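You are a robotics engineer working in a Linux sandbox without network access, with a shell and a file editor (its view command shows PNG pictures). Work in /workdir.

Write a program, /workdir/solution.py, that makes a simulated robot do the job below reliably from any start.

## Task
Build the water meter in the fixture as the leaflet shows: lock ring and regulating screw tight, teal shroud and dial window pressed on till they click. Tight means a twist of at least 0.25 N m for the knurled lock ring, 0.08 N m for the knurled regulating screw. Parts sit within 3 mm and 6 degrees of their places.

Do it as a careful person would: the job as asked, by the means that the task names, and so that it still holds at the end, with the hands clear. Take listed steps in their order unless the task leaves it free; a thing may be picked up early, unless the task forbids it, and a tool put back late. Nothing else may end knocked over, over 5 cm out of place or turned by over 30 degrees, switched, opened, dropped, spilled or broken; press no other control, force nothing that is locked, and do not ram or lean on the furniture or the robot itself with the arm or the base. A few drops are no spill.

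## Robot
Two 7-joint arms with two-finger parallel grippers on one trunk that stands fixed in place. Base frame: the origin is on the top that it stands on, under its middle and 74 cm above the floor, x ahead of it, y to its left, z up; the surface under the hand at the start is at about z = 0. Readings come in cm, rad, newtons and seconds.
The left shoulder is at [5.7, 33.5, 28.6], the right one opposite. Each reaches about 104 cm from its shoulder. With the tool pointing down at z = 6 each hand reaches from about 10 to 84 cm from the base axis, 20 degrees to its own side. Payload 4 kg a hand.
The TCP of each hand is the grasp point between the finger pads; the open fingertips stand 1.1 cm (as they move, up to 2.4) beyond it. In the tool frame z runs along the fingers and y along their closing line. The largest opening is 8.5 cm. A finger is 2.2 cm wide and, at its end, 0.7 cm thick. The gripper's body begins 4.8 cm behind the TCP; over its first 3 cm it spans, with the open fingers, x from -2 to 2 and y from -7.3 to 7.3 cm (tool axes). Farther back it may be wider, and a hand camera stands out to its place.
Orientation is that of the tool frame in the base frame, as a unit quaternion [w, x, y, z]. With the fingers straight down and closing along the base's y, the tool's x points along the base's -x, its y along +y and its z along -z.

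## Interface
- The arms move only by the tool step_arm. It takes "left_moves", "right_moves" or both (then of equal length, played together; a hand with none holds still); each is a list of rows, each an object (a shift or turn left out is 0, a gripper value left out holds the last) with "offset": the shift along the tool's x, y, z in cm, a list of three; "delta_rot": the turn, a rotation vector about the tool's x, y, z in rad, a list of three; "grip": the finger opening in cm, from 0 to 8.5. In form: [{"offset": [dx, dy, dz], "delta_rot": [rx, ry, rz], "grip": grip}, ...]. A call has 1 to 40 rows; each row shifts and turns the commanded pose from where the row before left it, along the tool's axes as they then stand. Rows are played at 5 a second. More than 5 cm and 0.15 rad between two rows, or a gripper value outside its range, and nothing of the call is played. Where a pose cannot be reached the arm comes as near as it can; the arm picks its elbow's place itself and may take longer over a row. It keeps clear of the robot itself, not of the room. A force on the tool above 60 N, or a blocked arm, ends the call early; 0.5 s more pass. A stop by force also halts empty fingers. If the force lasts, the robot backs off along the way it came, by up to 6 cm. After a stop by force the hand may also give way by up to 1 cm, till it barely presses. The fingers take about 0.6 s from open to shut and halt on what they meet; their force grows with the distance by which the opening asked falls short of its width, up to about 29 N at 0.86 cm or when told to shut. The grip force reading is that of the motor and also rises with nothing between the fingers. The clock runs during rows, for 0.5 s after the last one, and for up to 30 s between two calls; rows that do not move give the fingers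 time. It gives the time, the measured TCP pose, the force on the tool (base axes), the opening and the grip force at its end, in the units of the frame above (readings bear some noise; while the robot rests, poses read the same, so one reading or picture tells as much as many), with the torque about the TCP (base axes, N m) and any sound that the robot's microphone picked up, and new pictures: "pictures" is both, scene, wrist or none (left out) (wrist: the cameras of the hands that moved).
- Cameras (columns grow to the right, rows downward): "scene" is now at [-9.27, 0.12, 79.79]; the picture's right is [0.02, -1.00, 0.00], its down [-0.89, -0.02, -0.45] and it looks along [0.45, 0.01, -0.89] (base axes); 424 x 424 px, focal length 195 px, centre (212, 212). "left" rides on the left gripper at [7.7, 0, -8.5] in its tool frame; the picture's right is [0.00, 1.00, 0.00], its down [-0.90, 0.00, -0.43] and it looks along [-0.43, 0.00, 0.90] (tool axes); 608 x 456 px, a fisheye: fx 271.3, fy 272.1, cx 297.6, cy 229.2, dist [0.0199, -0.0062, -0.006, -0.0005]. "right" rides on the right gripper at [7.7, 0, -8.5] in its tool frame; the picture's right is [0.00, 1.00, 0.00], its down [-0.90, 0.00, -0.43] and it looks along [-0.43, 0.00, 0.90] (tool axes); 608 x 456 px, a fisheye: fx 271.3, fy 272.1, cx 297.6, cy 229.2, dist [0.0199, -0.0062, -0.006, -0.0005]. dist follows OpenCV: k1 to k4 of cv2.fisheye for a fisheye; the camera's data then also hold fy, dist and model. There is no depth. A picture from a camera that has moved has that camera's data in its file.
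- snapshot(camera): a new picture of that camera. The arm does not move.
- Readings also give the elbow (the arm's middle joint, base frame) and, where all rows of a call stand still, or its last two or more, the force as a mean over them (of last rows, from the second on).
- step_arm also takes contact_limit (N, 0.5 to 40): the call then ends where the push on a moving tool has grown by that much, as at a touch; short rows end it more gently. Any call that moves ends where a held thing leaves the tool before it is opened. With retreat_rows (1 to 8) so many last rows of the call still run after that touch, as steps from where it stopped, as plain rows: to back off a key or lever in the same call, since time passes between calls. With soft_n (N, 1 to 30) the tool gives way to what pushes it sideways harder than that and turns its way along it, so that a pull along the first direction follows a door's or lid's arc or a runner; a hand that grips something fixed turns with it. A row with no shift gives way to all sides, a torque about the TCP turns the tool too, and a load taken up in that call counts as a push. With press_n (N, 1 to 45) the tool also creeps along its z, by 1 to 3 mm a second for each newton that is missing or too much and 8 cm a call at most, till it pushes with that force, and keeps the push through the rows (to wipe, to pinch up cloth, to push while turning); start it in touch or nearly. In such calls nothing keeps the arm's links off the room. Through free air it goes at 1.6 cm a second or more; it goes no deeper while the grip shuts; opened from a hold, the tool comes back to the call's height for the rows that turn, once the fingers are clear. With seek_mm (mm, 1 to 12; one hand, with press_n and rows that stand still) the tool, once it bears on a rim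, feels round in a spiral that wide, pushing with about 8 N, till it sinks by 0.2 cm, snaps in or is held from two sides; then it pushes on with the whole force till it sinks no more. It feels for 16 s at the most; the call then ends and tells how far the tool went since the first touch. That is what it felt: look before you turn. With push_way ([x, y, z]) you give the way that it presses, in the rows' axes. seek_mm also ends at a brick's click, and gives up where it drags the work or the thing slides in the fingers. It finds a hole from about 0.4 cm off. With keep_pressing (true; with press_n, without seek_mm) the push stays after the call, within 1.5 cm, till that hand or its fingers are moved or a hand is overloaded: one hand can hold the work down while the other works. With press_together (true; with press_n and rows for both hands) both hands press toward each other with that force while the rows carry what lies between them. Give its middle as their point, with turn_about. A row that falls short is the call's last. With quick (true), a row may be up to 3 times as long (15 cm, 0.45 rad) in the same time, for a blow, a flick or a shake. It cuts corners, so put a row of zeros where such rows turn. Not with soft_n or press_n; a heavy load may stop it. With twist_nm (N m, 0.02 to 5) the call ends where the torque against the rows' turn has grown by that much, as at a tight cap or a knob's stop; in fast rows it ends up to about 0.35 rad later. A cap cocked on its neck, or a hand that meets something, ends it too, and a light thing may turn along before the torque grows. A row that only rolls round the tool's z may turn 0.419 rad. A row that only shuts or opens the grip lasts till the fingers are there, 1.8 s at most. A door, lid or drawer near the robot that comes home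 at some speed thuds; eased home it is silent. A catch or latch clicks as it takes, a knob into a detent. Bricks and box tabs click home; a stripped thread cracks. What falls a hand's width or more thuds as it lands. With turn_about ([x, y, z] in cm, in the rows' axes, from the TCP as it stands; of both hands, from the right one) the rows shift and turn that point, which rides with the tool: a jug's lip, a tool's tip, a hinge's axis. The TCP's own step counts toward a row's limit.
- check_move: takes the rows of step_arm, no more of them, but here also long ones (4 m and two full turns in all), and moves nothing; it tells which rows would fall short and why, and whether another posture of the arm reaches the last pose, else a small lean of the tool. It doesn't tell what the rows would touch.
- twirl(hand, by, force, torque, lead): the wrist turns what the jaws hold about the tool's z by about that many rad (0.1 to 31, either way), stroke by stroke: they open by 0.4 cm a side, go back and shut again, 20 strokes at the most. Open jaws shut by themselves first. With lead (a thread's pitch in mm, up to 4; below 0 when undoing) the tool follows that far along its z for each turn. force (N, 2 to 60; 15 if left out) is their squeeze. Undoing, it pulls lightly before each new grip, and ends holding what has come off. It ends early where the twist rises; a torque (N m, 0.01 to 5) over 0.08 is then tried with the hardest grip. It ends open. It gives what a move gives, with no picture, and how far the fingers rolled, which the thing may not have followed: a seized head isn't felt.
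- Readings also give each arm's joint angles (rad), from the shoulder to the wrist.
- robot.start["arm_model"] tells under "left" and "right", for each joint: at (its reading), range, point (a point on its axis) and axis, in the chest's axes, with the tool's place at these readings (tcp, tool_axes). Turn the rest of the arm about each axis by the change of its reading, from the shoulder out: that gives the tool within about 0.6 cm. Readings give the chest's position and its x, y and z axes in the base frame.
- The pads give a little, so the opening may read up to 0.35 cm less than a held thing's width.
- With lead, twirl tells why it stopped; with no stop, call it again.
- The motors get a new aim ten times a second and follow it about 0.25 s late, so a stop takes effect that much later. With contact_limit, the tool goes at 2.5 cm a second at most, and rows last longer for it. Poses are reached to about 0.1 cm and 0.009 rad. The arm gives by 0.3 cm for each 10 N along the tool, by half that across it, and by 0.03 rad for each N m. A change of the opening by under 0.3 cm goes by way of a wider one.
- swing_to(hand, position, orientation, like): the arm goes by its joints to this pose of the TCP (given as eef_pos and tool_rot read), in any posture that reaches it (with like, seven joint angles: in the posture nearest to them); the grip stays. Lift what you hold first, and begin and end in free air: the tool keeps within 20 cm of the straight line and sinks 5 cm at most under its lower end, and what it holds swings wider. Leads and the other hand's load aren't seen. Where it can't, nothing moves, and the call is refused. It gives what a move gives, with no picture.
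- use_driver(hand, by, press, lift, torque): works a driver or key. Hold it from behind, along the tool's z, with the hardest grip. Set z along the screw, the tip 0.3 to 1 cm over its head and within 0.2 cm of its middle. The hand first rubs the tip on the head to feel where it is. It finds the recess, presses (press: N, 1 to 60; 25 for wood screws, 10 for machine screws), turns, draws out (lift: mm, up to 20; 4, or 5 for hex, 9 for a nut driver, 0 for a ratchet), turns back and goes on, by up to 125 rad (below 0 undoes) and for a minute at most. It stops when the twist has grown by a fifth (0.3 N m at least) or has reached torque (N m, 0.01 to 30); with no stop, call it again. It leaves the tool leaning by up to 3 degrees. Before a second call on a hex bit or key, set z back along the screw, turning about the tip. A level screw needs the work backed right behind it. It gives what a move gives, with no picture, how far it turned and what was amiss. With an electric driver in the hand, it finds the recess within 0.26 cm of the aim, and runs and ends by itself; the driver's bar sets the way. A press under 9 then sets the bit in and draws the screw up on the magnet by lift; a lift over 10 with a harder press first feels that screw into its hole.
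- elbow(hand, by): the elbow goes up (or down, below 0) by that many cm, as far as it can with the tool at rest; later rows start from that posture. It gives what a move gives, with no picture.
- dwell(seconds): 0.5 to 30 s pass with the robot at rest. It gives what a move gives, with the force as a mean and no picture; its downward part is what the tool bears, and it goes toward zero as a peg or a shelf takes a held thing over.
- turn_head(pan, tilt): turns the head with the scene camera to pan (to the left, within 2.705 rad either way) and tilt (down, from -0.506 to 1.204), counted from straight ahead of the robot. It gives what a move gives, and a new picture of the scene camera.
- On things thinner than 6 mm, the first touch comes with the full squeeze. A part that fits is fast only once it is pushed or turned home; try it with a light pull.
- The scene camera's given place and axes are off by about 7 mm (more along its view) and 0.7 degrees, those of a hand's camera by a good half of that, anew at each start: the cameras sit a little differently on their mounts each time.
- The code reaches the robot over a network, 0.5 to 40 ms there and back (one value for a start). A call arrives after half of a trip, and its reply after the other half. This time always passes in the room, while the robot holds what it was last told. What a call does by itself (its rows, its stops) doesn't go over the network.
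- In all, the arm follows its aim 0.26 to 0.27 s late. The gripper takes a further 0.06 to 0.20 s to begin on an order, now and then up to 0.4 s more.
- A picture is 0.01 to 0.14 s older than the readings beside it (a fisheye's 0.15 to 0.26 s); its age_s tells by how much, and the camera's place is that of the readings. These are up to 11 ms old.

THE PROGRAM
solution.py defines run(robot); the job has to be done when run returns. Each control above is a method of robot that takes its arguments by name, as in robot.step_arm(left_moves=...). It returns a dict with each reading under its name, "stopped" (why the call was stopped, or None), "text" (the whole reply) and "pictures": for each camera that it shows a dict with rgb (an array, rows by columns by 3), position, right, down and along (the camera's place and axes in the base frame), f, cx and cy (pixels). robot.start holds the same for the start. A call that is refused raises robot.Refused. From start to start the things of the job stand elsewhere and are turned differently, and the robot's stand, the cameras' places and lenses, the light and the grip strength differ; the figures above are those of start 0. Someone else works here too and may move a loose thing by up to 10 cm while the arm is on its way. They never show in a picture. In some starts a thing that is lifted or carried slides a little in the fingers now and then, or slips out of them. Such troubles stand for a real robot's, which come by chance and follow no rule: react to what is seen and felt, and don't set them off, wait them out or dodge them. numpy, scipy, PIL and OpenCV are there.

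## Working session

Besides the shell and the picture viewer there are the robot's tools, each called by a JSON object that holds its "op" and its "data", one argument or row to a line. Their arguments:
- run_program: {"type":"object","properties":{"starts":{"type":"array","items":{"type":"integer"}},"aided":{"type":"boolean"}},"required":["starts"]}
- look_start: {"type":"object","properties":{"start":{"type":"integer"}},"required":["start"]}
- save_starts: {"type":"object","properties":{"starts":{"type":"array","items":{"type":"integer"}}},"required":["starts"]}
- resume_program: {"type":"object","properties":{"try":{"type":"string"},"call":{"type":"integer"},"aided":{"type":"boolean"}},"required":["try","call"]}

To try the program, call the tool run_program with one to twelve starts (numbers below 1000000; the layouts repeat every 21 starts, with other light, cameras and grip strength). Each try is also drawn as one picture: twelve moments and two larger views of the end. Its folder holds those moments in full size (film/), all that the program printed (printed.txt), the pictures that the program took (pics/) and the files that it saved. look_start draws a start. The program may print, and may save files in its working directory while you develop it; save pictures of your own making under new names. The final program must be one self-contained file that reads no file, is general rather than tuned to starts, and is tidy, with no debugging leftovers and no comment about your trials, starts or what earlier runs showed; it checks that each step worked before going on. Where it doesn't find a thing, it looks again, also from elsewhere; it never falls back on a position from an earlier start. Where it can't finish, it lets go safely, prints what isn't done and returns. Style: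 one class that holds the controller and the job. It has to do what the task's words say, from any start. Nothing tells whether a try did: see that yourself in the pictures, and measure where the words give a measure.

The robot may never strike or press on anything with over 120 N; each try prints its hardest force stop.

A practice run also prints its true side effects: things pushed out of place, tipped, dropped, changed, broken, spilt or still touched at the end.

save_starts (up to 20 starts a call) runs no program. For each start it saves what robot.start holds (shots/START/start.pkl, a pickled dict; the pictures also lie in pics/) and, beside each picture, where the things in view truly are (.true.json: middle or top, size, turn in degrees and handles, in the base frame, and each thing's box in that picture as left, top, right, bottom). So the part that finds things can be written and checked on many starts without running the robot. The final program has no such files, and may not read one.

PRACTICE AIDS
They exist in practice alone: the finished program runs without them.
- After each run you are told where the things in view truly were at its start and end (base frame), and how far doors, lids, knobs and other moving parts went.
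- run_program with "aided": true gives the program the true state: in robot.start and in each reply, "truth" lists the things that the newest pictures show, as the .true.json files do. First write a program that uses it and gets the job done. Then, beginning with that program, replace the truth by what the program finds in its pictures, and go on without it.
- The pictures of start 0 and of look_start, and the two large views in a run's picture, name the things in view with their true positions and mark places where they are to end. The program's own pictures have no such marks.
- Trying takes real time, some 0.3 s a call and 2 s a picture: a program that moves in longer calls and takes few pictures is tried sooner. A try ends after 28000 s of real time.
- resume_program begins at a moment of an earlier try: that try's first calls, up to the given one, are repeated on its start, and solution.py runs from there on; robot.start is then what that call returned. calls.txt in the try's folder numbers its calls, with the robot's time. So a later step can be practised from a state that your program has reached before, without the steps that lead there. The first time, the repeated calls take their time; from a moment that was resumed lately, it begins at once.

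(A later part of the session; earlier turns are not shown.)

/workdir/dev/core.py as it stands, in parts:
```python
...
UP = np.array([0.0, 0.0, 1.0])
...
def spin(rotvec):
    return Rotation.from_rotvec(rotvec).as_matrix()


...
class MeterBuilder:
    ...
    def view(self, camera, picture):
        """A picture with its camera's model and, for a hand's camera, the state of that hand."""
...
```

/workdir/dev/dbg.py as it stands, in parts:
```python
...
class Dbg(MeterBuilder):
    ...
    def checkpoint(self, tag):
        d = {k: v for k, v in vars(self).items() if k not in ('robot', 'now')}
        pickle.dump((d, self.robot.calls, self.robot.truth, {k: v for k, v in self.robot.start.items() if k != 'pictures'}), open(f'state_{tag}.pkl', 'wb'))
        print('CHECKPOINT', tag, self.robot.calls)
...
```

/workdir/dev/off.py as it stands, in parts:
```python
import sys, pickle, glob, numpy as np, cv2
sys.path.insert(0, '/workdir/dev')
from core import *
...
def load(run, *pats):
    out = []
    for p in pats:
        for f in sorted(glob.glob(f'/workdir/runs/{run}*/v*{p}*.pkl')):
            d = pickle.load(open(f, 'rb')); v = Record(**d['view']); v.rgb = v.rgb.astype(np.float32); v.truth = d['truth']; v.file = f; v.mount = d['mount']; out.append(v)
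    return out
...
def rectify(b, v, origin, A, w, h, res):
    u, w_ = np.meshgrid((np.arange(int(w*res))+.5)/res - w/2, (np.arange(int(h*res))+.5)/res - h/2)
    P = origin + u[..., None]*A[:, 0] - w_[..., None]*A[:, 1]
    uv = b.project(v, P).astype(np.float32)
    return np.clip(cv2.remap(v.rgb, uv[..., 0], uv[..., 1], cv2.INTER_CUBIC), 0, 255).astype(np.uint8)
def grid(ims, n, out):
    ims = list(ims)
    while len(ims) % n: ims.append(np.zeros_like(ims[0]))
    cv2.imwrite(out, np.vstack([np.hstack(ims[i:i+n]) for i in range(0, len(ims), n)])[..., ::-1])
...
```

```bash
cd /workdir; cat > /tmp/a.py <<'EOF'
import sys; sys.path.insert(0,'/workdir/dev')
from off import *
import json
ims=[]
for s in (0,1,2,5,7,9,11,13,14,16,17,19):
    d=pickle.load(open(f'shots/{s}/start.pkl','rb'))
    b=MeterBuilder(Record(start=d)); v=b.view('scene',d['pictures']['scene'])
    im=rectify(b,v,np.array([48,0,0.5]),spin(-np.pi/2*UP),120,100,3.3)
    cv2.putText(im,str(s),(5,20),0,.6,(255,255,0),2); ims.append(im)
grid(ims,4,'/tmp/m.png')
EOF
python3 /tmp/a.py; grep -c . layouts.txt; grep "leaflet" layouts.txt | cut -c1-70 | cat -n
```

```text
315
     1	    leaflet [57.7, 18.2, 13.3] [42.0, 19.3, 26.5] -91.0 [0.0, 26.5]
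     2	    leaflet [58.5, -3.3, 13.3] [42.0, 19.3, 26.5] -93.0 [0.0, 26.5]
     3	    leaflet [52.0, 2.9, 13.3] [42.0, 19.3, 26.5] -90.0 [0.0, 26.5]
     4	    leaflet [61.1, 1.3, 13.3] [42.0, 19.3, 26.5] -93.0 [0.0, 26.5]
     5	    leaflet [59.1, 5.4, 13.3] [42.0, 19.3, 26.5] -99.0 [0.0, 26.5]
     6	    leaflet [55.9, 0.0, 13.3] [42.0, 19.3, 26.5] -87.0 [0.0, 26.5]
     7	    leaflet [54.2, 15.2, 13.3] [42.0, 19.3, 26.5] -82.0 [0.0, 26.5]
     8	    leaflet [59.9, 12.4, 13.3] [42.0, 19.3, 26.5] -96.0 [0.0, 26.5]
     9	    leaflet [61.6, 11.4, 13.3] [42.0, 19.3, 26.5] -89.0 [0.0, 26.5]
    10	    leaflet [53.9, 0.0, 13.3] [42.0, 19.3, 26.5] -82.0 [0.0, 26.5]
    11	    leaflet [52.6, -0.2, 13.3] [42.0, 19.3, 26.5] -90.0 [0.0, 26.5]
    12	    leaflet [55.9, -1.3, 13.3] [42.0, 19.3, 26.5] -85.0 [0.0, 26.5]
    13	    leaflet [61.2, 14.5, 13.3] [42.0, 19.3, 26.5] -86.0 [0.0, 26.5]
    14	    leaflet [53.5, 21.6, 13.3] [42.0, 19.3, 26.5] 0.0 [0.0, 26.5]
    15	    leaflet [56.8, 21.9, 13.3] [42.0, 19.3, 26.5] 1.0 [0.0, 26.5]
    16	    leaflet [59.0, 6.1, 13.3] [42.0, 19.3, 26.5] -89.0 [0.0, 26.5]
    17	    leaflet [58.2, 24.2, 13.3] [42.0, 19.3, 26.5] 1.0 [0.0, 26.5]
    18	    leaflet [57.1, 23.8, 13.3] [42.0, 19.3, 26.5] -5.0 [0.0, 26.5]
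    19	    leaflet [57.4, 4.5, 13.3] [42.0, 19.3, 26.5] -91.0 [0.0, 26.5]
    20	    leaflet [58.0, 22.6, 13.3] [42.0, 19.3, 26.5] 0.0 [0.0, 26.5]
    21	    leaflet [59.2, 8.2, 13.3] [42.0, 19.3, 26.5] -82.0 [0.0, 26.5]
```

View /tmp/m.png

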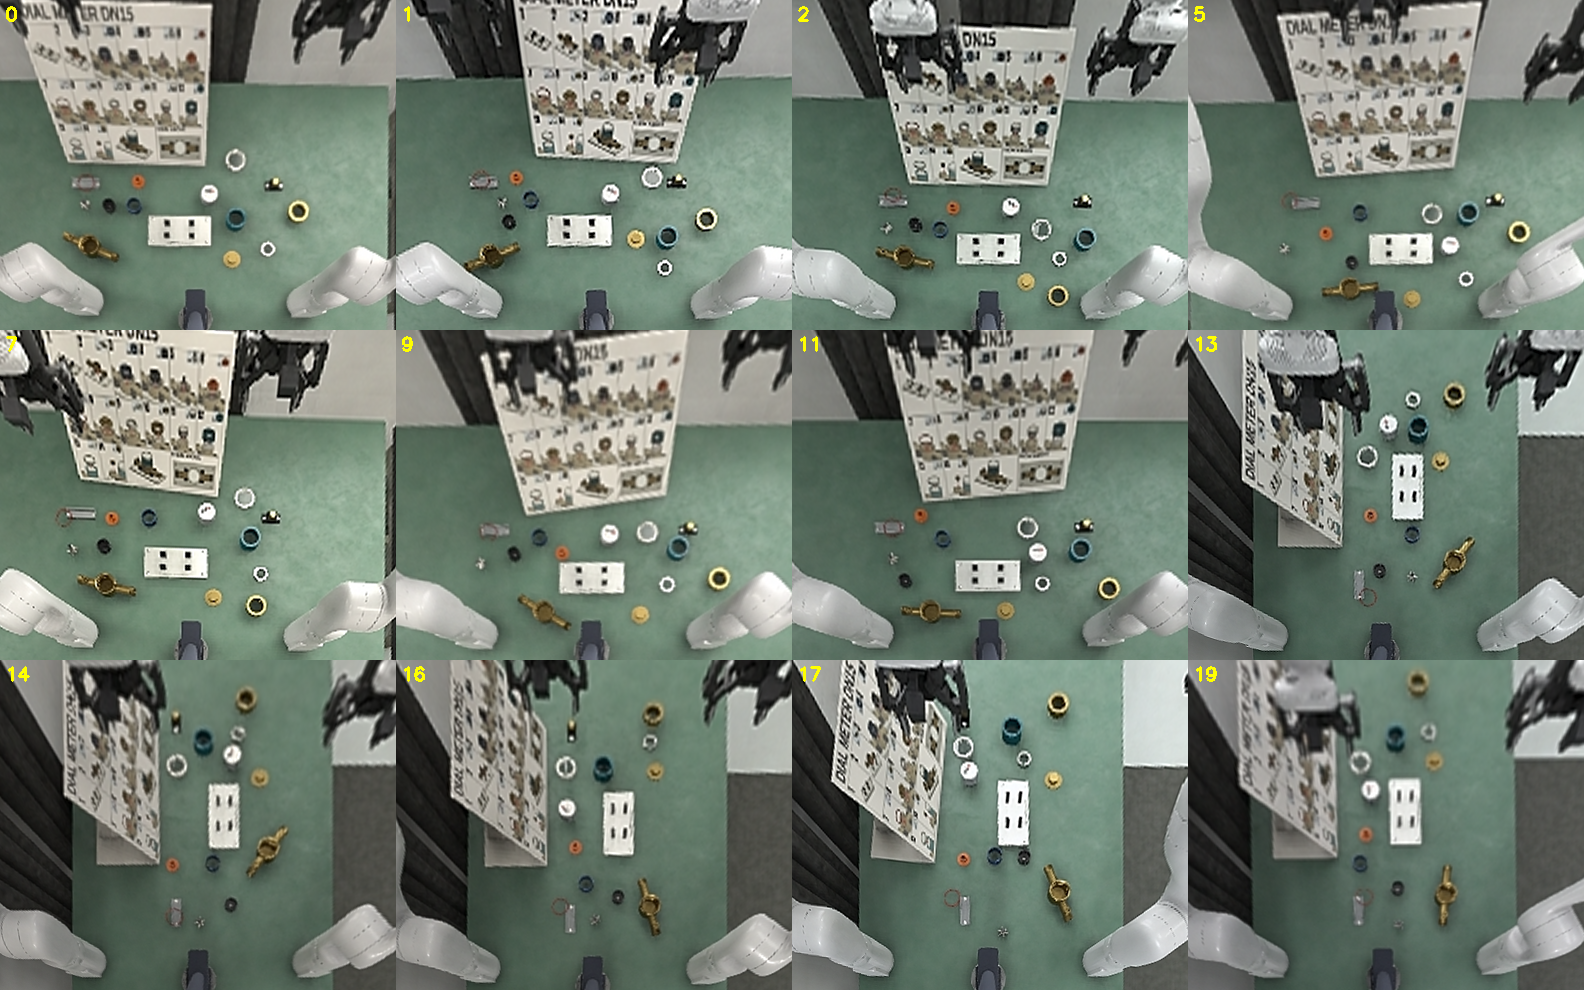

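```bash
cd /workdir; ls; ls dev; wc -l dev/*.py; cat dev/core.py
```

```text
dev
layouts.txt
pics
runs
shots
solution.py
start0
ba.py
ba2.py
ba3.py
ba4.py
bag.py
base.py
cal0.pkl
core.py
dbg.py
mosaic.py
off.py
r1.py
r2.py
r3.py
r4.py
r5.py
r6.py
r7.py
radii.py
rect.py
show.sh
t1.py
t2.py
t3.py
t4.py
t5.py
t6.py
t7.py
t8.py
t9.py
   89 dev/ba.py
   13 dev/ba2.py
   22 dev/ba3.py
   22 dev/ba4.py
   90 dev/bag.py
   43 dev/base.py
  495 dev/core.py
   39 dev/dbg.py
   15 dev/mosaic.py
   29 dev/off.py
   11 dev/r1.py
   16 dev/r2.py
   25 dev/r3.py
   26 dev/r4.py
   30 dev/r5.py
   30 dev/r6.py
   20 dev/r7.py
   29 dev/radii.py
   15 dev/rect.py
   13 dev/t1.py
   30 dev/t2.py
   31 dev/t3.py
   13 dev/t4.py
   33 dev/t5.py
   85 dev/t6.py
   30 dev/t7.py
   30 dev/t8.py
   73 dev/t9.py
 1397 total
"""Builds the dial water meter in its fixture, step by step as the leaflet shows.

Lengths are in cm, angles in rad, forces in N. A pose is (position, rotation matrix) in the
base frame. A part's own frame has its origin at the middle of its underside and z along its axis.
"""
from types import SimpleNamespace as Record

import cv2
import numpy as np
from scipy.ndimage import gaussian_filter1d
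from scipy.optimize import least_squares
from scipy.spatial import ConvexHull
from scipy.spatial.transform import Rotation

UP = np.array([0.0, 0.0, 1.0])
HANDS = ("left", "right")

UPPER_ARM, FOREARM, HAND_LENGTH = 42.1, 31.4, 31.0
HOVER = 5.0
CAMERA_PLACE = (0.0, -3.3, -11.0)  # of a hand's camera, from the TCP, in the camera's own axes
LEAFLET, LEAFLET_LEAN = (42.0, 29.7), np.radians(26)

# How far the fingertips stand beyond the TCP, by opening.
TIP_REACH = ((0, 1, 2, 3, 4, 5, 6, 7, 8.5), (2.41, 2.43, 2.41, 2.35, 2.26, 2.1, 1.9, 1.62, 1.1))

# The fixture: half sizes and height of its plate, and the corners of one of its four posts.
PLATE = (9.46, 4.46, 1.0)
POST = [(u, v, z) for u in (2.81, 4.61)
        for v, z in ((1.26, 1.0), (2.39, 1.0), (2.39, 3.25), (1.6, 3.25), (1.26, 2.75))]

# rings: the shape as (inner radius, outer radius, bottom, top); width: where the fingers hold it;
# tip: the height of the fingertips over its underside; seat: its underside's height when built in.
PARTS = {
    "body": Record(rings=[(2.75, 3.03, 0, 3.6)], width=6.05, tip=1.7, seat=1.0),
    "strainer": Record(rings=[(1.98, 2.2, 0, 1.8)], width=4.4, tip=1.45, seat=1.5),
    "chamber": Record(rings=[(1.62, 1.9, 0, 1.8)], width=3.8, tip=1.45, seat=1.5),
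    "impeller": Record(rings=[(0, 0.5, 1.9, 2.8)], width=1.0, tip=2.0, seat=1.5),
    "cover": Record(rings=[(0.65, 1.9, 0, 0.3), (0.65, 1.0, 0.3, 1.45)], width=2.0, tip=0.6, seat=3.1),
    "seal": Record(rings=[(2.3, 2.6, 0.1, 0.2)], width=5.2, tip=-0.1, seat=3.3),
    "plate": Record(rings=[(0, 2.6, 0, 0.3), (0, 1.35, 0.3, 1.3)], width=2.7, tip=0.55, seat=3.6),
    "shield": Record(rings=[(1.46, 2.05, 0, 1.0)], width=4.1, tip=0.55, seat=3.9),
    "lock": Record(rings=[(2.2, 3.0, 0.7, 2.1)], width=6.0, tip=1.0, seat=3.9),
    "register": Record(rings=[(0, 2.53, 0.9, 3.2)], width=5.1, tip=1.8, seat=5.1),
    "shroud": Record(rings=[(2.34, 3.0, 0, 2.8)], width=6.0, tip=1.2, seat=6.0),
    "window": Record(rings=[(2.38, 2.92, 0.3, 1.3)], width=5.8, tip=0.45, seat=8.5),
    "screw": Record(rings=[(0, 0.85, 0.5, 1.7)], width=1.7, tip=0.8, seat=4.0),
}
for part in PARTS.values():
    part.radius, part.raise_by = max(r[1] for r in part.rings), 0.6
PARTS["impeller"].radius = 1.5


def spin(rotvec):
    return Rotation.from_rotvec(rotvec).as_matrix()


def rotvec(matrix):
    return Rotation.from_matrix(matrix).as_rotvec()


def pointing_down(yaw, lean=0.0):
    """The tool's axes, its camera looking toward yaw; lean > 0 swings the fingers that way."""
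    return spin(yaw * UP) @ spin([0, -lean, 0]) @ np.diag([-1.0, 1.0, -1.0])


def tip_reach(width):
    return float(np.interp(width, *TIP_REACH))


def wrap(angle):
    return (angle + np.pi) % (2 * np.pi) - np.pi


def tilt_of(axes):
    return float(np.arccos(np.clip(axes[2, 2], -1, 1)))


class MeterBuilder:
    def __init__(self, robot):
        self.robot = robot
        self.now = robot.start
        self.aim = {hand: self.pose(hand) for hand in HANDS}
        self.mount = {camera: np.zeros(6) for camera in HANDS + ("scene",)}
        self.fixture = self.leaflet = self.active = None
        self.loose, self.tower = {}, 0.0

    def log(self, *words):
        pass

    # ------------------------------------------------------------------ moving

    def pose(self, hand):
        w, x, y, z = self.now[hand + "_tool_rot"]
        return np.array(self.now[hand + "_eef_pos"], float), Rotation.from_quat([x, y, z, w]).as_matrix()

    def width(self, hand):
        return self.now[hand + "_width"]

    def rows(self, start, goals, stride):
        """The rows that lead from a pose along straight lines through the goal poses."""
        rows, (place, axes) = [], start
        for goal_place, goal_axes in goals:
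            shift, turn = goal_place - place, rotvec(axes.T @ goal_axes)
            count = int(np.ceil(max(np.linalg.norm(shift) / stride, np.linalg.norm(turn) / 0.14, 0.1)))
            for i in range(count):
                offset = (axes @ spin(turn * i / count)).T @ shift / count
                rows.append({"offset": offset.tolist(), "delta_rot": (turn / count).tolist()})
            place, axes = goal_place, goal_axes
        return rows

    def play(self, hand, rows, **options):
        self.now = self.robot.step_arm(**{hand + "_moves": rows}, **options)
        return self.now["stopped"]

    def move(self, hand, *goals, stride=4.0, **options):
        """Goes through the goal poses; returns why the move was stopped, or None."""
        rows, stopped = self.rows(self.aim[hand], goals, stride), None
        while rows and not stopped:
            stopped, rows = self.play(hand, rows[:40], **options), rows[40:]
        place, axes = self.pose(hand)
        miss, twist = place - goals[-1][0], rotvec(axes @ goals[-1][1].T)
        if stopped or np.linalg.norm(miss) > 0.5 or np.linalg.norm(twist) > 0.04:
            self.aim[hand] = place, axes
        else:
            self.aim[hand] = goals[-1][0] + 0.4 * miss, spin(0.3 * twist) @ goals[-1][1]
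        self.log("move", hand, goals[-1][0], "miss", miss, twist * 100, "F", self.now[hand + "_force"], stopped)
        return stopped

    def grip(self, hand, width):
        self.play(hand, [{"grip": float(np.clip(width, 0, 8.5))}])

    # ------------------------------------------------------------------ pictures

    def view(self, camera, picture):
        """A picture with its camera's model and, for a hand's camera, the state of that hand."""
        view = Record(camera=camera, rgb=picture["rgb"].astype(np.float32), f=picture["f"],
                      fy=picture.get("fy", picture["f"]), centre=np.array([picture["cx"], picture["cy"]]),
                      dist=picture.get("dist"), given_place=np.array(picture["position"], float),
                      given_axes=np.array([picture[k] for k in ("right", "down", "along")], float).T)
        if camera in HANDS:
            view.tool, view.opening = self.pose(camera), self.width(camera)
            view.given_place = view.tool[0] + view.given_axes @ CAMERA_PLACE
        return view

    def look(self, camera):
        """A new picture, taken once the arm has come to rest."""
        self.now = self.robot.dwell(seconds=0.5)
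        return self.view(camera, self.robot.snapshot(camera=camera)["pictures"][camera])

    def eye(self, view, mount=None):
        mount = self.mount[view.camera] if mount is None else mount
        return view.given_place + view.given_axes @ mount[:3], view.given_axes @ spin(mount[3:])

    def project(self, view, points, mount=None):
        place, axes = self.eye(view, mount)
        local = (points - place) @ axes
        radius = np.maximum(np.hypot(local[..., 0], local[..., 1]), 1e-9)
        angle = np.arctan2(radius, local[..., 2])
        if view.dist is None:
            spread = np.tan(np.minimum(angle, 1.4))
        else:
            spread = angle * (1 + angle ** 2 * np.polyval(view.dist[::-1], np.minimum(angle, 1.3) ** 2))
        return view.centre + local[..., :2] * (spread / radius)[..., None] * (view.f, view.fy)

    @staticmethod
    def sample(image, pixels):
        pixels = pixels.astype(np.float32)
        return cv2.remap(image, pixels[..., 0], pixels[..., 1], cv2.INTER_LINEAR)

    def in_sight(self, view, points):
        """Which points lie inside the picture and aren't hidden by the camera's own fingers."""
        pixels = self.project(view, points)
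        height, width = view.rgb.shape[:2]
        seen = ((pixels > 5) & (pixels < (width - 6, height - 6))).all(-1)
        if view.camera in HANDS:
            seen &= np.linalg.norm(pixels - view.centre, axis=-1) < 285
            place, axes = view.tool
            eye, local = (self.eye(view)[0] - place) @ axes, (points - place) @ axes
            tip, gap = tip_reach(view.opening), view.opening / 2
            for side in (-1, 1):
                for near, far, front, half in ((gap - 0.04, gap + 0.8, tip + 0.08, 1.2),
                                               (gap + 0.3, gap + 1.6, tip - 0.55, 1.2),
                                               (0.0, 7.3, -4.6, 2.2),
                                               (gap - 0.6, gap + 3.0, tip - 3.6, 1.9)):
                    low, high = (-half, min(side * near, side * far), -9), (half, max(side * near, side * far), front)
                    ends = (np.array([low, high]) - eye) / (local - eye + 1e-9)[..., None, :]
                    seen &= ends.min(-2).max(-1) > np.minimum(ends.max(-2).min(-1), 1)
        return seen

    # ------------------------------------------------------------------ fitting shapes to pictures

    @staticmethod
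    def hidden(rings, points, eye):
        """Which points of a round thing's own frame its rings hide from the eye."""
        way = eye - points
        way /= np.linalg.norm(way, axis=1, keepdims=True)
        path = points[:, None] + np.arange(0.12, 7, 0.1)[:, None] * way[:, None]
        radius, height = np.hypot(path[..., 0], path[..., 1]), path[..., 2]
        blocked = np.zeros(len(points), bool)
        for inner, outer, bottom, top in rings:
            blocked |= ((radius > inner) & (radius < outer) & (height > bottom) & (height < top)).any(1)
        return blocked

    def round_edges(self, rings, eye):
        """Points and tangents on the rims of a round thing, as far as they face the eye."""
        circles = {(outer, top) for _, outer, _, top in rings} | {(rings[0][1], rings[0][2])}
        circles |= {(rings[-1][0], rings[-1][3])} if rings[-1][0] else set()
        points, tangents = [], []
        for radius, height in sorted(circles):
            angle = np.linspace(0, 2 * np.pi, int(20 + 20 * radius), endpoint=False)
            points.append(np.c_[radius * np.cos(angle), radius * np.sin(angle), np.full(len(angle), height)])
            tangents.append(np.c_[-np.sin(angle), np.cos(angle), 0 * angle])
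        points, tangents = np.vstack(points), np.vstack(tangents)
        free = ~self.hidden(rings, points, eye)
        return points[free], tangents[free]

    @staticmethod
    def fixture_edges(eye):
        """Points and tangents on the outlines of the fixture's plate and posts."""
        outlines = [(np.array(PLATE) * [(1, 1, 1), (-1, 1, 1), (-1, -1, 1), (1, -1, 1)], 0.5)]
        for signs in ((1, 1, 1), (-1, 1, 1), (-1, -1, 1), (1, -1, 1)):
            corners = np.array(POST) * signs
            hull = ConvexHull((corners[:, :2] - eye[:2]) / (eye[2] - corners[:, 2:]))
            outlines.append((corners[hull.vertices], 0.22))
        points, tangents = [], []
        for corners, pitch in outlines:
            for start, end in zip(corners, np.roll(corners, -1, 0)):
                length = np.linalg.norm(end - start)
                for along in np.arange(0.3, length - 0.25, pitch):
                    points.append(start + (end - start) * along / length)
                    tangents.append((end - start) / length)
        return np.array(points), np.array(tangents)

    def match_edges(self, view, edges, pose, reach):
        """For the model's edge points in sight, finds the picture's edge within reach pixels.

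        Returns the points (in the model's frame), the pixels found and the edges' normals."""
        place, axes = pose
        points, tangents = edges((self.eye(view)[0] - place) @ axes)
        seen = self.in_sight(view, points @ axes.T + place)
        points, tangents = points[seen], tangents[seen]
        if len(points) == 0:
            return Record(points=points, pixels=np.zeros((0, 2)), normals=np.zeros((0, 2)), contrast=0, tried=0)
        pixels = self.project(view, points @ axes.T + place)
        along = self.project(view, (points + 0.01 * tangents) @ axes.T + place) - pixels
        along /= np.linalg.norm(along, axis=1, keepdims=True)
        normals = along[:, ::-1] * (-1, 1)
        steps = np.arange(-reach - 2, reach + 2.01, 0.25)
        lines = pixels[:, None] + steps[:, None] * normals[:, None]
        profile = sum(self.sample(view.rgb, lines + k * along[:, None]) for k in (-1, 0, 1)) / 3
        slope = 4 * np.linalg.norm(gaussian_filter1d(profile, 2.2, axis=1, order=1), axis=2)
        peak = (slope >= np.roll(slope, 1, 1)) & (slope > np.roll(slope, -1, 1)) & (np.abs(steps) <= reach)
        peak &= slope > 2.5 + 0.03 * profile.mean(2)
        best = (peak * slope * np.exp(-0.5 * (steps / (0.6 * reach)) ** 2)).argmax(1)
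        index = np.flatnonzero(peak.any(1))
        best = best[index]
        # Blur mixes light linearly, so that is the scale on which an edge's middle is true.
        light = (profile[index] / 255) ** 2.2
        slope = np.linalg.norm(gaussian_filter1d(light, 2.2, axis=1, order=1), axis=2)
        best = (slope * (np.abs(steps - steps[best, None]) < 0.8)).argmax(1)
        each = np.arange(len(index))
        before, top, after = (slope[each, best + k] for k in (-1, 0, 1))
        offset = steps[best] + 0.125 * np.clip((before - after) / np.minimum(before - 2 * top + after, -1e-9), -1, 1)
        contrast = (light[each, best + 5] - light[each, best - 5]).mean(1)
        return Record(points=points[index], pixels=pixels[index] + offset[:, None] * normals[index],
                      normals=normals[index], contrast=contrast, tried=len(points))

    def misfit(self, view, match, pose, mount=None):
        pixels = self.project(view, match.points @ pose[1].T + pose[0], mount)
        return ((pixels - match.pixels) * match.normals).sum(1)

    def fit(self, views, edges, pose, freedom, reaches=(4, 2.5, 1.5)):
        """Shifts and turns a model till its edges lie on those of the pictures.

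        freedom is how far each of the three shifts and turns is expected to be off (0: fixed).
        Returns the pose and the share of the model's edge points that the pictures bear out."""
        freedom = np.array(freedom, float)
        free = np.flatnonzero(freedom)

        def moved(change):
            full = np.zeros(6)
            full[free] = change
            return pose[0] + full[:3], spin(full[3:]) @ pose[1]

        def misfits(change):
            return np.concatenate([self.misfit(v, m, moved(change)) for v, m in zip(views, matches)])

        change = np.zeros(len(free))
        for reach in reaches:
            matches = [self.match_edges(view, edges, moved(change), reach) for view in views]
            for _ in range(4):
                errors = misfits(change)
                slopes = np.array([misfits(change + 1e-4 * unit) - errors for unit in np.eye(len(free))]) / 1e-4
                weighted = slopes / (1 + (errors / (0.3 * reach)) ** 2)
                change = change - np.linalg.solve(weighted @ slopes.T + np.diag(freedom[free] ** -2.0),
                                                  weighted @ errors + change * freedom[free] ** -2.0)
        tried = max(sum(match.tried for match in matches), 20)
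        return moved(change), float((np.abs(misfits(change)) < 0.8).sum() / tried)

    def fit_round(self, views, name, pose, freedom, **options):
        return self.fit(views, lambda eye: self.round_edges(PARTS[name].rings, eye), pose, freedom, **options)

    def calibrate(self, hand, views, fixture):
        """Finds how the hand's camera sits on its mount, and where this arm has the fixture."""
        def misfits(x):
            pose, glare = (x[6:9], spin(x[9] * UP)), x[10]
            edges = [self.misfit(view, match, pose, x[:6]) - glare * match.contrast
                     for view, match in zip(views, matches)]
            return np.concatenate(edges + [x[:6] * (1, 1, 1, 50, 50, 50), [5 * x[8], 0.2 * glare]])

        x = np.r_[self.mount[hand], fixture[0], rotvec(fixture[1])[2], 0]
        for reach in (12, 7, 4, 2.5, 2):
            matches = [self.match_edges(view, self.fixture_edges, fixture, reach) for view in views]
            x = least_squares(misfits, x, loss="cauchy", f_scale=0.25 * reach, x_scale="jac", max_nfev=15).x
            self.mount[hand], fixture = x[:6], (x[6:9], spin(x[9] * UP))
        self.log("calibrated", hand, x[:3], np.degrees(x[3:6]), x[6:], np.median(np.abs(misfits(x))))
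        return fixture, (np.abs(misfits(x)) < 0.8).sum() / sum(match.tried for match in matches)

    # ------------------------------------------------------------------ planning

    def shoulder(self, hand):
        return np.array(self.robot.start["chest position"]) + self.robot.start["arm_model"][hand]["point"][1]

    def posture(self, hand, pose):
        """Rough joint angles for a pose, with the elbow straight up; None where it is out of reach."""
        place, axes = pose
        wrist = place - HAND_LENGTH * axes[:, 2] - self.shoulder(hand)
        span, bearing = np.linalg.norm(wrist), np.arctan2(wrist[1], wrist[0])
        if not 25.5 < span < UPPER_ARM + FOREARM - 1.2:
            return None
        lift = np.arcsin(wrist[2] / span) + np.arccos((UPPER_ARM ** 2 + span ** 2 - FOREARM ** 2) / (2 * UPPER_ARM * span))
        bend = np.arccos((span ** 2 - UPPER_ARM ** 2 - FOREARM ** 2) / (2 * UPPER_ARM * FOREARM))
        outward = axes[:2, 2] @ wrist[:2] / np.linalg.norm(wrist[:2])
        side = 1 if hand == "right" else -1
        roll = side * (np.arctan2(-axes[0, 1], axes[1, 1]) - bearing)
        return np.array([side * bearing, np.pi / 2 - lift, 0, bend, 0,
                         np.pi / 2 + lift - bend - np.arcsin(outward), wrap(np.pi / 2 + roll)])

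    def strain(self, hand, pose):
        """How awkward a pose is for the arm: 0 for easy ones, infinite for those to keep out of.

        With the upper arm upright the arm flips over into a posture that soon ends at a joint's limit."""
        joints = self.posture(hand, pose)
        if joints is None or joints[1] < 0.1 or abs(joints[5]) > 1.9 or not -2.0 < joints[6] < 2.7:
            return np.inf
        return 8 * max(0.3 - joints[1], 0) + 3 * max(joints[6] - 1.9, 0, -1.2 - joints[6]) + 2 * max(0.6 - joints[3], 0)

    def clearance(self, pose, opening, ignore=None):
        """The least gap between the hand at a pose and the things around it."""
        gap, tip = opening / 2, tip_reach(opening)
        balls = [(x, side * y, z, radius) for side in (-1, 1) for x, y, z, radius in (
            (-0.75, gap + 0.35, tip - 0.35, 0.4), (0.75, gap + 0.35, tip - 0.35, 0.4),
            (-0.45, gap + 0.75, tip - 1.3, 0.7), (0.45, gap + 0.75, tip - 1.3, 0.7),
            (0, gap + 1.0, tip - 3.0, 1.2), (0, gap + 1.3, tip - 5.0, 1.8), (0, 5.2, -6.5, 2.2))]
        balls += [(0, 0, -z, 4.8) for z in range(10, 34, 4)] + [(7.7, 0, -9.5, 3.0)]
        balls = np.array(balls)
        points = balls[:, :3] @ pose[1].T + pose[0]

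        def to_box(frame, middle, half):
            return np.linalg.norm(np.maximum(np.abs((points - frame[0]) @ frame[1] - middle) - half, 0), axis=1)

        def to_post(place, radius, height):
            beside = np.linalg.norm(points[:, :2] - place[:2], axis=1) - radius
            return np.hypot(np.maximum(beside, 0), np.maximum(points[:, 2] - height, 0))

        gaps = [to_post(self.shoulder(hand), 6.5, 33) for hand in HANDS] + [to_post(np.array([-2, 0]), 6.5, 80)]
        if ignore != "meter":
            gaps += [to_box(self.fixture, 0, PLATE), to_box(self.fixture, 0, (8.5, 2.4, 4.4)),
                     to_post(self.fixture[0], 3.05, self.tower)]
        for name, (place, axes) in self.loose.items():
            if name != ignore:
                gaps.append(to_post(place, PARTS[name].radius, place[2] + PARTS[name].rings[-1][3]))
            if name == "body":
                gaps.append(to_box((place, axes), 0, (8.5, 1.25, 3.0)))
        if self.leaflet is not None:
            u, v, z = ((points - self.leaflet[0]) @ self.leaflet[1]).T
            front = z * np.sin(LEAFLET_LEAN) - v * np.cos(LEAFLET_LEAN)
            gaps.append(np.max([front, np.abs(u) - LEAFLET[0] / 2, z - 27, v - 20], axis=0) - 1.0)
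        return float((np.min(gaps, axis=0) - balls[:, 3]).min())

    def in_reach(self, hand, goals):
        rows, (place, axes) = [], self.aim[hand]
        for goal_place, goal_axes in goals:
            rows.append({"offset": (axes.T @ (goal_place - place)).tolist(),
                         "delta_rot": rotvec(axes.T @ goal_axes).tolist()})
            place, axes = goal_place, goal_axes
        text = self.robot.check_move(**{hand + "_moves": rows})["text"]
        if "short" in text:
            self.log("check", text)
        return "short" not in text

    def route(self, hand, start, goal, below=2.5):
        """Waypoints from one pose to another that keep what hangs below the TCP over all things.

        The hand turns the way that its last joint allows, and rounds its shoulder and the leaflet."""
        roll = [self.posture(hand, pose) for pose in (start, goal)]
        turn = spin(0 * UP)
        total = rotvec(goal[1] @ start[1].T)
        if roll[0] is not None and roll[1] is not None:
            side = 1 if hand == "right" else -1
            yaw = side * (roll[1][6] - roll[0][6] + roll[1][0] - roll[0][0])
        else:
            yaw = total[2]
        rest = rotvec(spin(-yaw * UP) @ goal[1] @ start[1].T)
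        count = int(max(np.linalg.norm(goal[0] - start[0]) / 6, abs(yaw) / 0.5, 1)) + 1
        points = []
        for share in np.linspace(0, 1, count + 1):
            place = start[0] + share * (goal[0] - start[0])
            axes = spin(share * yaw * UP) @ spin(share * rest) @ start[1]
            near = np.linalg.norm((place - self.fixture[0])[:2]) < 14
            place[2] = max(place[2], below + 1.5 + (max(self.tower, 4.6) if near else 3.6))
            if 0 < share < 1:
                away = (place - HAND_LENGTH * axes[:, 2] - self.shoulder(hand)) * (1, 1, 0)
                for _ in range(12):
                    joints = self.posture(hand, (place, axes))
                    if np.linalg.norm(away) > 45 or joints is not None and joints[1] > 0.22:
                        break
                    place = place + away / np.linalg.norm(away)
                while self.clearance((place, axes), 8.5) < 0.7 and place[2] < 36:
                    place = place + UP
            points.append((place, axes))
        return points + [goal]

    def go(self, hand, *goals, stride=4.0):
        """A move through free air; it has to arrive."""
        stopped = self.move(hand, *goals, stride=stride)
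        if stopped or np.linalg.norm(self.pose(hand)[0] - goals[-1][0]) > 0.6:
            raise RuntimeError(f"the {hand} hand did not get where it should ({stopped or 'out of reach'})")

    def travel(self, hand, goal, below=2.5, stride=4.0):
        self.go(hand, *self.route(hand, self.aim[hand], goal, below), stride=stride)

    def trim(self, hand, goal, within=0.035, tries=5):
        """Corrects the last fraction of a millimetre."""
        for _ in range(tries):
            miss = goal[0] - self.pose(hand)[0]
            if np.hypot(miss[0], miss[1]) < within and abs(miss[2]) < 2 * within:
                break
            place, axes = self.aim[hand]
            self.play(hand, [{"offset": (axes.T @ miss * 0.8).tolist()}])
            self.aim[hand] = place + 0.8 * miss, axes
        self.log("trim", _, self.pose(hand)[0] - goal[0])

    def park_pose(self, hand):
        """Up and out to its own side, but not behind the leaflet."""
        side = 1 if hand == "left" else -1
        for bearing in (0.6, 0.3, 0.0):
            place = self.shoulder(hand) * (1, 1, 0) + spin(side * bearing * UP) @ (48, 0, 34)
            if self.fixture is None or (place - self.fixture[0]) @ self.fixture[1][:, 1] < 36:
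                break
        return place, pointing_down(side * (bearing + 0.5))

    def swing(self, hand, pose):
        """Takes the arm to a high pose by its joints, which also mends an awkward posture."""
        x, y, z, w = Rotation.from_matrix(pose[1]).as_quat()
        self.now = self.robot.swing_to(hand=hand, position=pose[0].tolist(), orientation=[w, x, y, z],
                                       like=self.posture(hand, pose).tolist())
        self.aim[hand] = self.pose(hand)
        self.log("swing", hand, self.aim[hand][0] - pose[0], self.now[hand + "_joint angles"], self.now[hand + "_elbow"])

    def park(self, hand):
        goal = self.park_pose(hand)
        if np.linalg.norm(self.pose(hand)[0] - goal[0]) > 3:
            self.travel(hand, goal)
        if self.now[hand + "_joint angles"][1] < 0.15:
            self.swing(hand, goal)

    def take_over(self, hand):
        self.park(HANDS[1 - HANDS.index(hand)])

    def grasp_pose(self, name, pose, yaw, lean):
        part, axes = PARTS[name], pointing_down(yaw, lean)
        tips = pose[0] + (part.tip + part.raise_by * abs(np.sin(lean))) * UP
        return tips - tip_reach(part.width) * axes[:, 2], axes

    def grasps(self, name, pose):
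        """The ways to take a part, as (cost, hand, yaw, lean), the best first."""
        part, found = PARTS[name], []
        across = np.arctan2(pose[1][1, 0], pose[1][0, 0]) + np.pi / 2
        for hand in HANDS:
            crossing = max(pose[0][1] * (1 if hand == "right" else -1), 0)
            for yaw in across + np.radians(np.arange(0, 360, 15)):
                for lean in np.radians((0, -8, 8, -15, 15, -21, 21, -26, 26, 30)):
                    place, axes = self.grasp_pose(name, pose, yaw, lean)
                    cost = max(self.strain(hand, (place + rise * UP, axes)) for rise in (0, HOVER))
                    if cost == np.inf:
                        continue
                    gap = self.clearance((place, axes), part.width + 1.2, name)
                    cost += 10 * max(0.6 - gap, 0) + (lean != 0) * (2 + 6 * abs(lean))
                    cost += crossing / 25 + 0.3 * (hand != self.active) + 0.2 * abs(self.posture(hand, (place, axes))[6] - 0.8)
                    if name == "body":
                        cost += 3 * abs(np.sin(yaw - across))
                    if gap > 0.05:
                        found.append((cost, hand, yaw, lean))
        return sorted(found)
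```

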